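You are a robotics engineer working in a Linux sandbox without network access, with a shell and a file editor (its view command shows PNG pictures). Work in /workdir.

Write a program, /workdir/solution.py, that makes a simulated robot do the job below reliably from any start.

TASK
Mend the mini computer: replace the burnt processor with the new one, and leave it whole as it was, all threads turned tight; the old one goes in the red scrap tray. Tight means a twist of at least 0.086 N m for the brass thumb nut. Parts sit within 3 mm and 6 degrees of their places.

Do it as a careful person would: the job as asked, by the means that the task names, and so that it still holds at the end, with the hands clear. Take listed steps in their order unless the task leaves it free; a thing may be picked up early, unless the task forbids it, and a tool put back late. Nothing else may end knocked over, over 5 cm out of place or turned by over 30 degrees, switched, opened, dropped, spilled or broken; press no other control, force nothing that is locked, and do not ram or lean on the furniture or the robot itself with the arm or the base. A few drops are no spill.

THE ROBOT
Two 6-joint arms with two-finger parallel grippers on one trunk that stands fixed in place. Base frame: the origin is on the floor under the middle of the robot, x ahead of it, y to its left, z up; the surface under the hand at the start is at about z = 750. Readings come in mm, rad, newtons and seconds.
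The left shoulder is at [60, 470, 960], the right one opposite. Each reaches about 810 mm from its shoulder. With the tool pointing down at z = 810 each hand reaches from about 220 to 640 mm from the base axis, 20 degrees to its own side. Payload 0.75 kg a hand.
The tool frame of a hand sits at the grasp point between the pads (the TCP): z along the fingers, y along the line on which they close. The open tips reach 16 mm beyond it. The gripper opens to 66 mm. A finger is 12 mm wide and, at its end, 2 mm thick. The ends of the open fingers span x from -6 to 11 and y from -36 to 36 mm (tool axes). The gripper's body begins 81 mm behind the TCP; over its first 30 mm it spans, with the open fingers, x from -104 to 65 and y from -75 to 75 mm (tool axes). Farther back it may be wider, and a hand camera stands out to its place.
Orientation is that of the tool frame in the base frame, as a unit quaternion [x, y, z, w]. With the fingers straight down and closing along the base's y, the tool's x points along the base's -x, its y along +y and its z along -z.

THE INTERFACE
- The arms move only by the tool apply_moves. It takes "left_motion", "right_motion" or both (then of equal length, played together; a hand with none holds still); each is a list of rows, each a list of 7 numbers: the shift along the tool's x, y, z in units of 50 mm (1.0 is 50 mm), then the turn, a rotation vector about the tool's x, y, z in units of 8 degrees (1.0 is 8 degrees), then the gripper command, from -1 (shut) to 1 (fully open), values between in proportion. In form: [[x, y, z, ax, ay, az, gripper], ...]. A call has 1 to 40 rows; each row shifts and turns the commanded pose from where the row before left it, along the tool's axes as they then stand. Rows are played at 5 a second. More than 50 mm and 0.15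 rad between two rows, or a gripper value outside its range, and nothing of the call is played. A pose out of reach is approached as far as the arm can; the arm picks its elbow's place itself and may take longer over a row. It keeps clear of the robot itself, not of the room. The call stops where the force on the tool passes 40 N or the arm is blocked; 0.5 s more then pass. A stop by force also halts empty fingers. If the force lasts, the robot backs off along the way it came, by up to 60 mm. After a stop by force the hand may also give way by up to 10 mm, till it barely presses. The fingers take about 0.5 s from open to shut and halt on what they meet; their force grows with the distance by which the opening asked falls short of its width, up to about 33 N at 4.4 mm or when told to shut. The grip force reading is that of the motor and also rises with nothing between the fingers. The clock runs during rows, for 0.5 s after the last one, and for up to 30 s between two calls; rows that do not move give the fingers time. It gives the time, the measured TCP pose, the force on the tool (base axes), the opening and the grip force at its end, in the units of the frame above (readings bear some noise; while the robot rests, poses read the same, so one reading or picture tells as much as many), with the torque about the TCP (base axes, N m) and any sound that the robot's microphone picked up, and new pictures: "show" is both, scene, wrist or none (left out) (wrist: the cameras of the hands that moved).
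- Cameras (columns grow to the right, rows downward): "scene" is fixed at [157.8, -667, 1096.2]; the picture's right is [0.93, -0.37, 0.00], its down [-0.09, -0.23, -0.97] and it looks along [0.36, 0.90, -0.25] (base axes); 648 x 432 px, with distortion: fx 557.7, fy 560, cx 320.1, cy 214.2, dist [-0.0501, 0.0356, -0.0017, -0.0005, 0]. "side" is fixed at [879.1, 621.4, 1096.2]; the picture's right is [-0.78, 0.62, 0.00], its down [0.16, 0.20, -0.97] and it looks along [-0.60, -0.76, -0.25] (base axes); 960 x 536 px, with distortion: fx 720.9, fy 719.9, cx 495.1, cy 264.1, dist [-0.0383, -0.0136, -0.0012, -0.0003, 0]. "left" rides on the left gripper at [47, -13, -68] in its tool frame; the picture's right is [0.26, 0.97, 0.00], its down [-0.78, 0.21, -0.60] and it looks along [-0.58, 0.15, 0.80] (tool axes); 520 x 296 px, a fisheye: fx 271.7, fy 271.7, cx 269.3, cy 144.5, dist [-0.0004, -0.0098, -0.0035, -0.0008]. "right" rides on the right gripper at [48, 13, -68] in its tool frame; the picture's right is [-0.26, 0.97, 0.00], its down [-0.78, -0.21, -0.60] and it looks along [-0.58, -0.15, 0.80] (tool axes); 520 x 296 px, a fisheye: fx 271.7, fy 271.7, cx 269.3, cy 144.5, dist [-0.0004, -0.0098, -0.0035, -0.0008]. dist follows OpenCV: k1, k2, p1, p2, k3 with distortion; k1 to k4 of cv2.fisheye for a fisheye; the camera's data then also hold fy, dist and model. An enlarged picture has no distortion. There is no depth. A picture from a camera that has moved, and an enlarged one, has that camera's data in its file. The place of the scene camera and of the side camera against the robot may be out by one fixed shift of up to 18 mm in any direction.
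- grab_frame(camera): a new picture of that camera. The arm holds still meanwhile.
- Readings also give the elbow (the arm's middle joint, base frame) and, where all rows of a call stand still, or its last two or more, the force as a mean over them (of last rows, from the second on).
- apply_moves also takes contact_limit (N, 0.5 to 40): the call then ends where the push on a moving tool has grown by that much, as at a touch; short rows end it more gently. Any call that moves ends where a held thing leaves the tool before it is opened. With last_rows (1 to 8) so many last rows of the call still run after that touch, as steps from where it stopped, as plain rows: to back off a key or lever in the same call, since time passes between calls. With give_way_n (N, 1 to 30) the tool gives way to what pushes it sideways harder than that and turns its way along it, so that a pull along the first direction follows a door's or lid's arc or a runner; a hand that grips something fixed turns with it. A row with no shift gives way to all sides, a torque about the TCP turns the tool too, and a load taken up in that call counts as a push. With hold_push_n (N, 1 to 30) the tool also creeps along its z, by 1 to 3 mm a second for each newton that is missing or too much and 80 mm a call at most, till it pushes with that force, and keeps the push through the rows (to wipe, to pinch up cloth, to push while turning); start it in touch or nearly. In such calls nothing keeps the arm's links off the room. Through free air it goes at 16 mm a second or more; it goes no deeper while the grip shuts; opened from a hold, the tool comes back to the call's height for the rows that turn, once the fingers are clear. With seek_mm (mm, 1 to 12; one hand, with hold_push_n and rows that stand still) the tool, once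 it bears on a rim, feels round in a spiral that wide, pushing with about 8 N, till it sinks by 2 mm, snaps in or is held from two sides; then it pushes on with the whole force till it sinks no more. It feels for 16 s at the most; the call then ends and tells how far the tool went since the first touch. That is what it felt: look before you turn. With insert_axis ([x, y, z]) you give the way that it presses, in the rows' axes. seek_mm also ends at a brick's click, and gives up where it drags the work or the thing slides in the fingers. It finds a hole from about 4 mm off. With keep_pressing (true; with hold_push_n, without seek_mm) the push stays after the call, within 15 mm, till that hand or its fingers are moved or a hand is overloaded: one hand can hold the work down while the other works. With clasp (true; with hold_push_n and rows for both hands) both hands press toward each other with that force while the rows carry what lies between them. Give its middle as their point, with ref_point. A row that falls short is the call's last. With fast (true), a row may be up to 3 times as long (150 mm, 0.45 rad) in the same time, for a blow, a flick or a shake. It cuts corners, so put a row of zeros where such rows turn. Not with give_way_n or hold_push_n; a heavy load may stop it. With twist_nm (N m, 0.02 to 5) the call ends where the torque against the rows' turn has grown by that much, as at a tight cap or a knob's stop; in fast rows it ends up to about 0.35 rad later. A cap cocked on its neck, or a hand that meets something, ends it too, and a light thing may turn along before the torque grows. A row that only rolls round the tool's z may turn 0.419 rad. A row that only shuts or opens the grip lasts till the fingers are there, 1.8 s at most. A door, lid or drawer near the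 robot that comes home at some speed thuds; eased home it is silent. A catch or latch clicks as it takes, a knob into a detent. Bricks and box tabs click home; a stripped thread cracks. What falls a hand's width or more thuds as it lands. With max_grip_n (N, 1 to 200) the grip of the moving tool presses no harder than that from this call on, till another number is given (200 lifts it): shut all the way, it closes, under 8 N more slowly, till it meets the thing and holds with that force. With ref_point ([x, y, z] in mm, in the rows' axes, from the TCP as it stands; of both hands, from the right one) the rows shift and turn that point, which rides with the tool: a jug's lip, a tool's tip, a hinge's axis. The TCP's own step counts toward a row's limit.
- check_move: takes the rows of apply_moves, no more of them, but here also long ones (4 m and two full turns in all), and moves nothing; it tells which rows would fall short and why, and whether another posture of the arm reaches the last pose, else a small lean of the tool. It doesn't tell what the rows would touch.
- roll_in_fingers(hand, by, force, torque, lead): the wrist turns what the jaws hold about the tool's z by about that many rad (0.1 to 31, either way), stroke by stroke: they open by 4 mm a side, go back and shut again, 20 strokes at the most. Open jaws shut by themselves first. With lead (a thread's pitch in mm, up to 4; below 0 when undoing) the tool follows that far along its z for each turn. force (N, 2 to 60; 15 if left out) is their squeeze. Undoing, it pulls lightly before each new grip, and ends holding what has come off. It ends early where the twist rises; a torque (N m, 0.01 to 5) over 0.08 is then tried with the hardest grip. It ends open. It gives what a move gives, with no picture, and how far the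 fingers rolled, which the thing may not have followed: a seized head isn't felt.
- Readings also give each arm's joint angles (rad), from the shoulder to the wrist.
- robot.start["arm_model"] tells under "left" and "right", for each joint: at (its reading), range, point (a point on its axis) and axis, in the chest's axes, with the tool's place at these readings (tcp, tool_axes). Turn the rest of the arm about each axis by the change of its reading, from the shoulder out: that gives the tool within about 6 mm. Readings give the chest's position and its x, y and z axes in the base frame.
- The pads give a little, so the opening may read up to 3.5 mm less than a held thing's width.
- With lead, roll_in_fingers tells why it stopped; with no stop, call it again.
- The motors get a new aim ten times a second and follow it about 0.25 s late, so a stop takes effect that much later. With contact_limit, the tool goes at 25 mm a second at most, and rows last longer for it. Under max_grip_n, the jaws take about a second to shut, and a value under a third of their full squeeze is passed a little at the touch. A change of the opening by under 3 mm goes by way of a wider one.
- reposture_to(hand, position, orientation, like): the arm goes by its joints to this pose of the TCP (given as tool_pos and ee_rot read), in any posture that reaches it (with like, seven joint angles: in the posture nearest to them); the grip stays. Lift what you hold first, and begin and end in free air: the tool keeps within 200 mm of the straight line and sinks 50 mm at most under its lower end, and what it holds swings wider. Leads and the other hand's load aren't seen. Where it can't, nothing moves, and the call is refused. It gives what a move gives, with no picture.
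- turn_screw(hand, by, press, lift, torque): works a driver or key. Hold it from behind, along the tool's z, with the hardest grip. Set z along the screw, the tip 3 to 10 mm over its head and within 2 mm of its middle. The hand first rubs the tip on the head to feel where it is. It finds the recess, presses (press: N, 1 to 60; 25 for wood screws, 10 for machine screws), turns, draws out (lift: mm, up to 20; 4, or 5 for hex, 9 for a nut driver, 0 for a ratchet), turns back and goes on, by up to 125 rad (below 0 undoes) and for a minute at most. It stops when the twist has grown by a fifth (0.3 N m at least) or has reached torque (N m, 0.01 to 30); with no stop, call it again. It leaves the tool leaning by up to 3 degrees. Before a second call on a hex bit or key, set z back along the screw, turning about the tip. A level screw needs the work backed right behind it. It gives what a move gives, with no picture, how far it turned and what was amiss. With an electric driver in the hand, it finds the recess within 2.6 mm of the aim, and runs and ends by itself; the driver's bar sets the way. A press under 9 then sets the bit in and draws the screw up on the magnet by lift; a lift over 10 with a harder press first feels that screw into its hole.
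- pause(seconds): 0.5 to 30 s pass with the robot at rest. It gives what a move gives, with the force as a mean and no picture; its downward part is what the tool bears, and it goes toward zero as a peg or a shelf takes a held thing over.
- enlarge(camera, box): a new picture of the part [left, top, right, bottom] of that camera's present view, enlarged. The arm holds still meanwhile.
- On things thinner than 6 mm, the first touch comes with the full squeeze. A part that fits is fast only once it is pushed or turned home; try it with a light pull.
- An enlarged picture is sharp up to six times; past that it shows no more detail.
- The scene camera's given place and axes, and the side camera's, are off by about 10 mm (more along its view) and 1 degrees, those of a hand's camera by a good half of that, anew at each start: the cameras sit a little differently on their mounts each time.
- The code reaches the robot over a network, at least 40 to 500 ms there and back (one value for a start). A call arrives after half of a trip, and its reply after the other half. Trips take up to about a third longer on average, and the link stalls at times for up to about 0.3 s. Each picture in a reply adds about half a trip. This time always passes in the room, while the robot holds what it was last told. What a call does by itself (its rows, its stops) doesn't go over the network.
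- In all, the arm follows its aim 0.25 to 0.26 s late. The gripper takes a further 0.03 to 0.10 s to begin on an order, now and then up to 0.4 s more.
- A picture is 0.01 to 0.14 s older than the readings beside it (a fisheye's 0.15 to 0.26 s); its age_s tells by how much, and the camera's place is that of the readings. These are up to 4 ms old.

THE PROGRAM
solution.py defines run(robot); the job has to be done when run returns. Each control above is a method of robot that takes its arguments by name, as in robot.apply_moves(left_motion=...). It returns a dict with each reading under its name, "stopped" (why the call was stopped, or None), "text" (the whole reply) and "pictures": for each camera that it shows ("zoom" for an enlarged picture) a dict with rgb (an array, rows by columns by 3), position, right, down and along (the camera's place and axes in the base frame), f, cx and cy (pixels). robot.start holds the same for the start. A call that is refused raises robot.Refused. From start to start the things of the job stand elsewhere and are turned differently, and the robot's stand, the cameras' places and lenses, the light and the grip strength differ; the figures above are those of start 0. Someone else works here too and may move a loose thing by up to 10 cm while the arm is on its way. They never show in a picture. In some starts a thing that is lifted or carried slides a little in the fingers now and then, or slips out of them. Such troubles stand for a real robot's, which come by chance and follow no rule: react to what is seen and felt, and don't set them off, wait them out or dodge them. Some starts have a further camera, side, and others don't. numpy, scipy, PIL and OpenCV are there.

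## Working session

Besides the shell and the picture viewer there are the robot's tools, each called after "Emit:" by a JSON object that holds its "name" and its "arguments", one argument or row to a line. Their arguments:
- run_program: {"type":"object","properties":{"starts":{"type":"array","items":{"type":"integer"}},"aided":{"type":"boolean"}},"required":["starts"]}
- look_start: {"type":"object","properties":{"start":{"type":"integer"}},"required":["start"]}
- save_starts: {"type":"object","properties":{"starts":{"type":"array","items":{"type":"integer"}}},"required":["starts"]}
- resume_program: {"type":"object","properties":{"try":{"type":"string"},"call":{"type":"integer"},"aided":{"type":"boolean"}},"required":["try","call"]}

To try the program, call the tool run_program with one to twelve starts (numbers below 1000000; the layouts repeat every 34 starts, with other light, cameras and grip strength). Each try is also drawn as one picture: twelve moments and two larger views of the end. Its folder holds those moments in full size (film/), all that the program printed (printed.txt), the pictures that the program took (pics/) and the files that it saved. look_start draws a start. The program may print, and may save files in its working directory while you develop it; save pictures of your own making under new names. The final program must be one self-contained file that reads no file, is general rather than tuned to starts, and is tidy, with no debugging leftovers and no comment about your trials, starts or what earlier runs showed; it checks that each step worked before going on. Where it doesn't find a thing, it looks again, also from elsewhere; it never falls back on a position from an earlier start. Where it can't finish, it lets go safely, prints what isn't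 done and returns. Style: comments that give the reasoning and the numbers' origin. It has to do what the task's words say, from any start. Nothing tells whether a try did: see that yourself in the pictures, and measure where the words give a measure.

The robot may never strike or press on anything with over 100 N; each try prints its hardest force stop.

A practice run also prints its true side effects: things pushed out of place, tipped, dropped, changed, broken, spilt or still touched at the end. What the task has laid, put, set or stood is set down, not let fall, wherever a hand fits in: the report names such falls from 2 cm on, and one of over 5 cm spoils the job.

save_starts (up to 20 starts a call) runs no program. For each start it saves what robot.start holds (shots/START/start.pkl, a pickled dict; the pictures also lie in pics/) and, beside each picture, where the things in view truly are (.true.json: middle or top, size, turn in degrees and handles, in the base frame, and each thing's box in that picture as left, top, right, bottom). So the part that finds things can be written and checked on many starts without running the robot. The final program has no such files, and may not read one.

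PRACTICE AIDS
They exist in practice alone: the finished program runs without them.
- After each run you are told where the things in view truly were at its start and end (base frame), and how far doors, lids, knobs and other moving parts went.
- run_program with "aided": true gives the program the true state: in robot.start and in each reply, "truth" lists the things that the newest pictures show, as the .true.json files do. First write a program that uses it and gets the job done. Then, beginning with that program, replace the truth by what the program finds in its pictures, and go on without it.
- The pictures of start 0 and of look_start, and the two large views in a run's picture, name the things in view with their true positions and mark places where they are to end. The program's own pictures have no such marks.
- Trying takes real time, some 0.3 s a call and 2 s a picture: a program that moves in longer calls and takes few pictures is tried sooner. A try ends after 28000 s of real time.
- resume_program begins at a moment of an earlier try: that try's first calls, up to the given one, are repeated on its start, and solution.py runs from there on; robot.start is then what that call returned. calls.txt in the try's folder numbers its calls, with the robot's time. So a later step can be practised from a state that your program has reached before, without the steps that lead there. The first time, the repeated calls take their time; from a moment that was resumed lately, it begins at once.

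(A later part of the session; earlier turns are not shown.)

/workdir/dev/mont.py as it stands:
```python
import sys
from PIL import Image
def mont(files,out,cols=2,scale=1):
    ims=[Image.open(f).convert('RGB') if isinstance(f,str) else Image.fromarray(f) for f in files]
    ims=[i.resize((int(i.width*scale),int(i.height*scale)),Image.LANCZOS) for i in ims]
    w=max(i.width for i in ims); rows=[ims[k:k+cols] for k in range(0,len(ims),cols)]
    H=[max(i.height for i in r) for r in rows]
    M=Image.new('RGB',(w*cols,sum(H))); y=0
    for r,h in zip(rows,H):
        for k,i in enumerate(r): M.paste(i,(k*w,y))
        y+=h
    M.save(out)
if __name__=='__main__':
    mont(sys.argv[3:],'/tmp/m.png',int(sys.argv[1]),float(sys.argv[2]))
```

```bash
cd /workdir; cat runs/023_start3/log.txt | cut -c1-200; python dev/mont.py 5 0.7 runs/023_start3/*_v.jpg runs/023_start3/map.png runs/023_start31/map.png
```

```text
> 0 t0 learn_eye R
 1 grip 50 -> 50.2 moved [ 0.1  0.2 -0. ]
 fingers 0.87 [ 2.7  1.  -6.9] [ 0.4 -0.2  0.2]
> 2 t1 withdraw R
 3 move [ 340. -423. 1020.]@-0 err [ 0.7 -1.6 -0.4] [0.5 0.3 0.1] F [10.1, 1.6, 1.4]
> 3 t6 learn_eye L
 4 grip 50 -> 49.9 moved [-0.   0.1  0.6]
 fingers 0.88 [ 1.8 -5.2 -2.3] [ 0.3 -0.1  0.5]
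> 5 t7 find L computer 3
 6 move [ 367.    92.1 1035.2]@-48 err [ 1.3  1.5 -3.5] [0.3 0.8 0.4] F [-14.5, 16.9, -8.7]
 > 7 t11 hunt L View computer (420,70.00) 280 3
  search [('[440.  70. 750.]@30', 0.78), ('[ 565. -100.  750.]@90', 0.34), ('[175. -60. 750.]@50', 0.3)] 0.1s
  8 fit computer 0.77/1205  [-2.5 -3.1 -2.4] [ 0.1  2.4 -3.6] at [439.4  66.1 747.6]@26 1.5s
  8 fit computer 0.89/1190  [ 2.5  3.  -2.3] [-0.2 -2.5 -3.6] at [439.3  66.2 747.7]@-154 0.8s
 < hunt True
> 8 t11 calibrate L 3
 9 move [380.6 104.9 983.9]@-47 err [ 2.5 -1.6 -1.5] [ 0.2 -0.2 -0.3] F [13.0, -16.1, 3.2]
 10 fit computer 0.91/1198  [-4.7 -2.2  0.7] [-0.3  0.9  0.2] at [442.5  70.2 748.2]@-153 1.1s
 11 move [423.2  55.9 932.5]@5 err [-0.9 -1.1  2.6] [-0.2 -0.2 -0.1] F [-8.8, 10.6, 0.8]
 12 fit computer 0.92/1065  [-5.5  0.7 -0. ] [ 0.5 -0.1  0.2] at [459.9  72.6 747.8]@-153 0.8s
 13 move [457.3 151.7 916.6]@-100 err [-3.5  1.4 -2.7] [-0.1  0.4 -0. ] F [15.5, -9.5, -0.9]
 14 fit computer 0.82/973  [ 0.5 -0.5  0.6] [0.3 0.  0.1] at [456.2  76.7 748.4]@-149 0.9s
 15 move [415.8 106.9 873.7]@-45 err [ 1.3 -2.8  2.6] [-0.3 -0.5 -0.5] F [11.0, -11.6, -3.2]
 16 fit computer 0.85/715  [-0.3  0.8 -0. ] [-0.1 -0.1 -0.2] at [457.5  76.8 748. ]@-148 0.6s
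 17 move [444.9  82.2 876.2]@-55 err [-0.1  0.3 -1.1] [0.1 0.1 0.2] F [-16.5, 16.3, -1.1]
 18 fit computer 0.93/826  [ 0.   0.2 -0.3] [-0.1  0.1  0. ] at [456.8  77.4 747.5]@-148 0.4s
 offsets [ 0.19  0.31 -0.09 -1.47 -0.87  5.3 ] [456.7  77.4 747.8]@-148
> 18 t32 survey L
 19 move [ 302.4   40.9 1036.8]@-58 err [ 1.2 -1.8  0.3] [-0.2 -0.4  0.2] F [12.1, -20.9, 6.3]
 > 20 t35 hunt L View chip rest (366.70,-12.64) 260
  search [('[248.3 -59.  747.8]@10', 0.59), ('[267.5 -25.4 747.8]@60', 0.54), ('[279.5 -54.2 747.8]@40', 0.53)] 0.1s
  21 fit chip rest 0.54/113 BAD [ 1.3 -9.  -8.5] [-0.1 -0.2 -9.4]  0.3s
  22 fit chip rest 0.24/120 BAD [ 8.9 -0.4 -2.5] [  0.1  -0.1 -14.1]  0.2s
  23 fit chip rest 0.12/120 BAD [ 5.9 -3.2 -1.5] [ 0.3 -0.2 -3.4]  0.3s
 < hunt False
 > 23 t35 hunt L View scrap tray (366.70,-12.64) 260
  search [('[ 474.7 -156.6  747.8]@0', 0.86), ('[ 470.7 -104.6  747.8]@100', 0.66), ('[ 426.7 -140.6  747.8]@0', 0.61)] 0.1s
  24 fit scrap tray 0.67/216  [  2.1  -4.3 -17.8] [-2.3  2.5 -1.1]  0.9s
 < hunt True
 25 move [ 405.7   74.9 1028.8]@-46 err [-1.3 -1.6 -0.9] [ 0.1  0.5 -0.2] F [-10.5, 12.5, -4.4]
 > 26 t40 hunt L View chip rest (496.70,17.36) 260
  search [('[ 265.5 -177.8  747.8]@30', 0.56), ('[ 272.7 -129.8  747.8]@50', 0.53), ('[ 291.9 -192.2  747.8]@60', 0.5)] 0.1s
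  27 fit chip rest 0.36/120 BAD [-0.3 -2.3  7.2] [ 0.6  0.1 -9.2]  0.2s
  28 fit chip rest 0.22/120 BAD [ -3.3 -11.1   4.1] [ 0.3 -0.6 -1.9]  0.2s
  29 fit chip rest 0.48/120 BAD [  7.9   3.9 -10. ] [ 0.  -2.   9.2]  0.2s
 < hunt False
 30 move [ 460.3  256.2 1046.2]@-25 err [-2.5  4.1  3.6] [-0.1  0.5  0.6] F [19.6, -10.5, 4.3]
 > 31 t44 hunt L View chip rest (496.70,267.36) 260
  search [('[409.5 261.8 747.8]@10', 0.93), ('[570.3 329.  747.8]@80', 0.75), ('[438.3 271.4 747.8]@20', 0.64)] 0.1s
  32 fit chip rest 0.99/120  [-0.3  1.1  2.3] [-0.   0.2  1.8]  0.2s
 < hunt True
 33 move [ 350.   228.  1047.6]@-36 err [-0.6  0.4 -0.4] [-0.2 -0.3  0.1] F [13.6, -11.3, 5.2]
 35 move [ 328.8  454.5 1047.6]@2 err [-0.8 -1.7 -1.2] [-0.5 -0.4  0.1] F [10.2, -0.9, 2.7]
 37 move [ 458.5  454.5 1047.6]@1 err [ 1.2 -0.7 -7.2] [-0.7  0.4 -0.2] F [-15.7, -0.5, -6.4]
```

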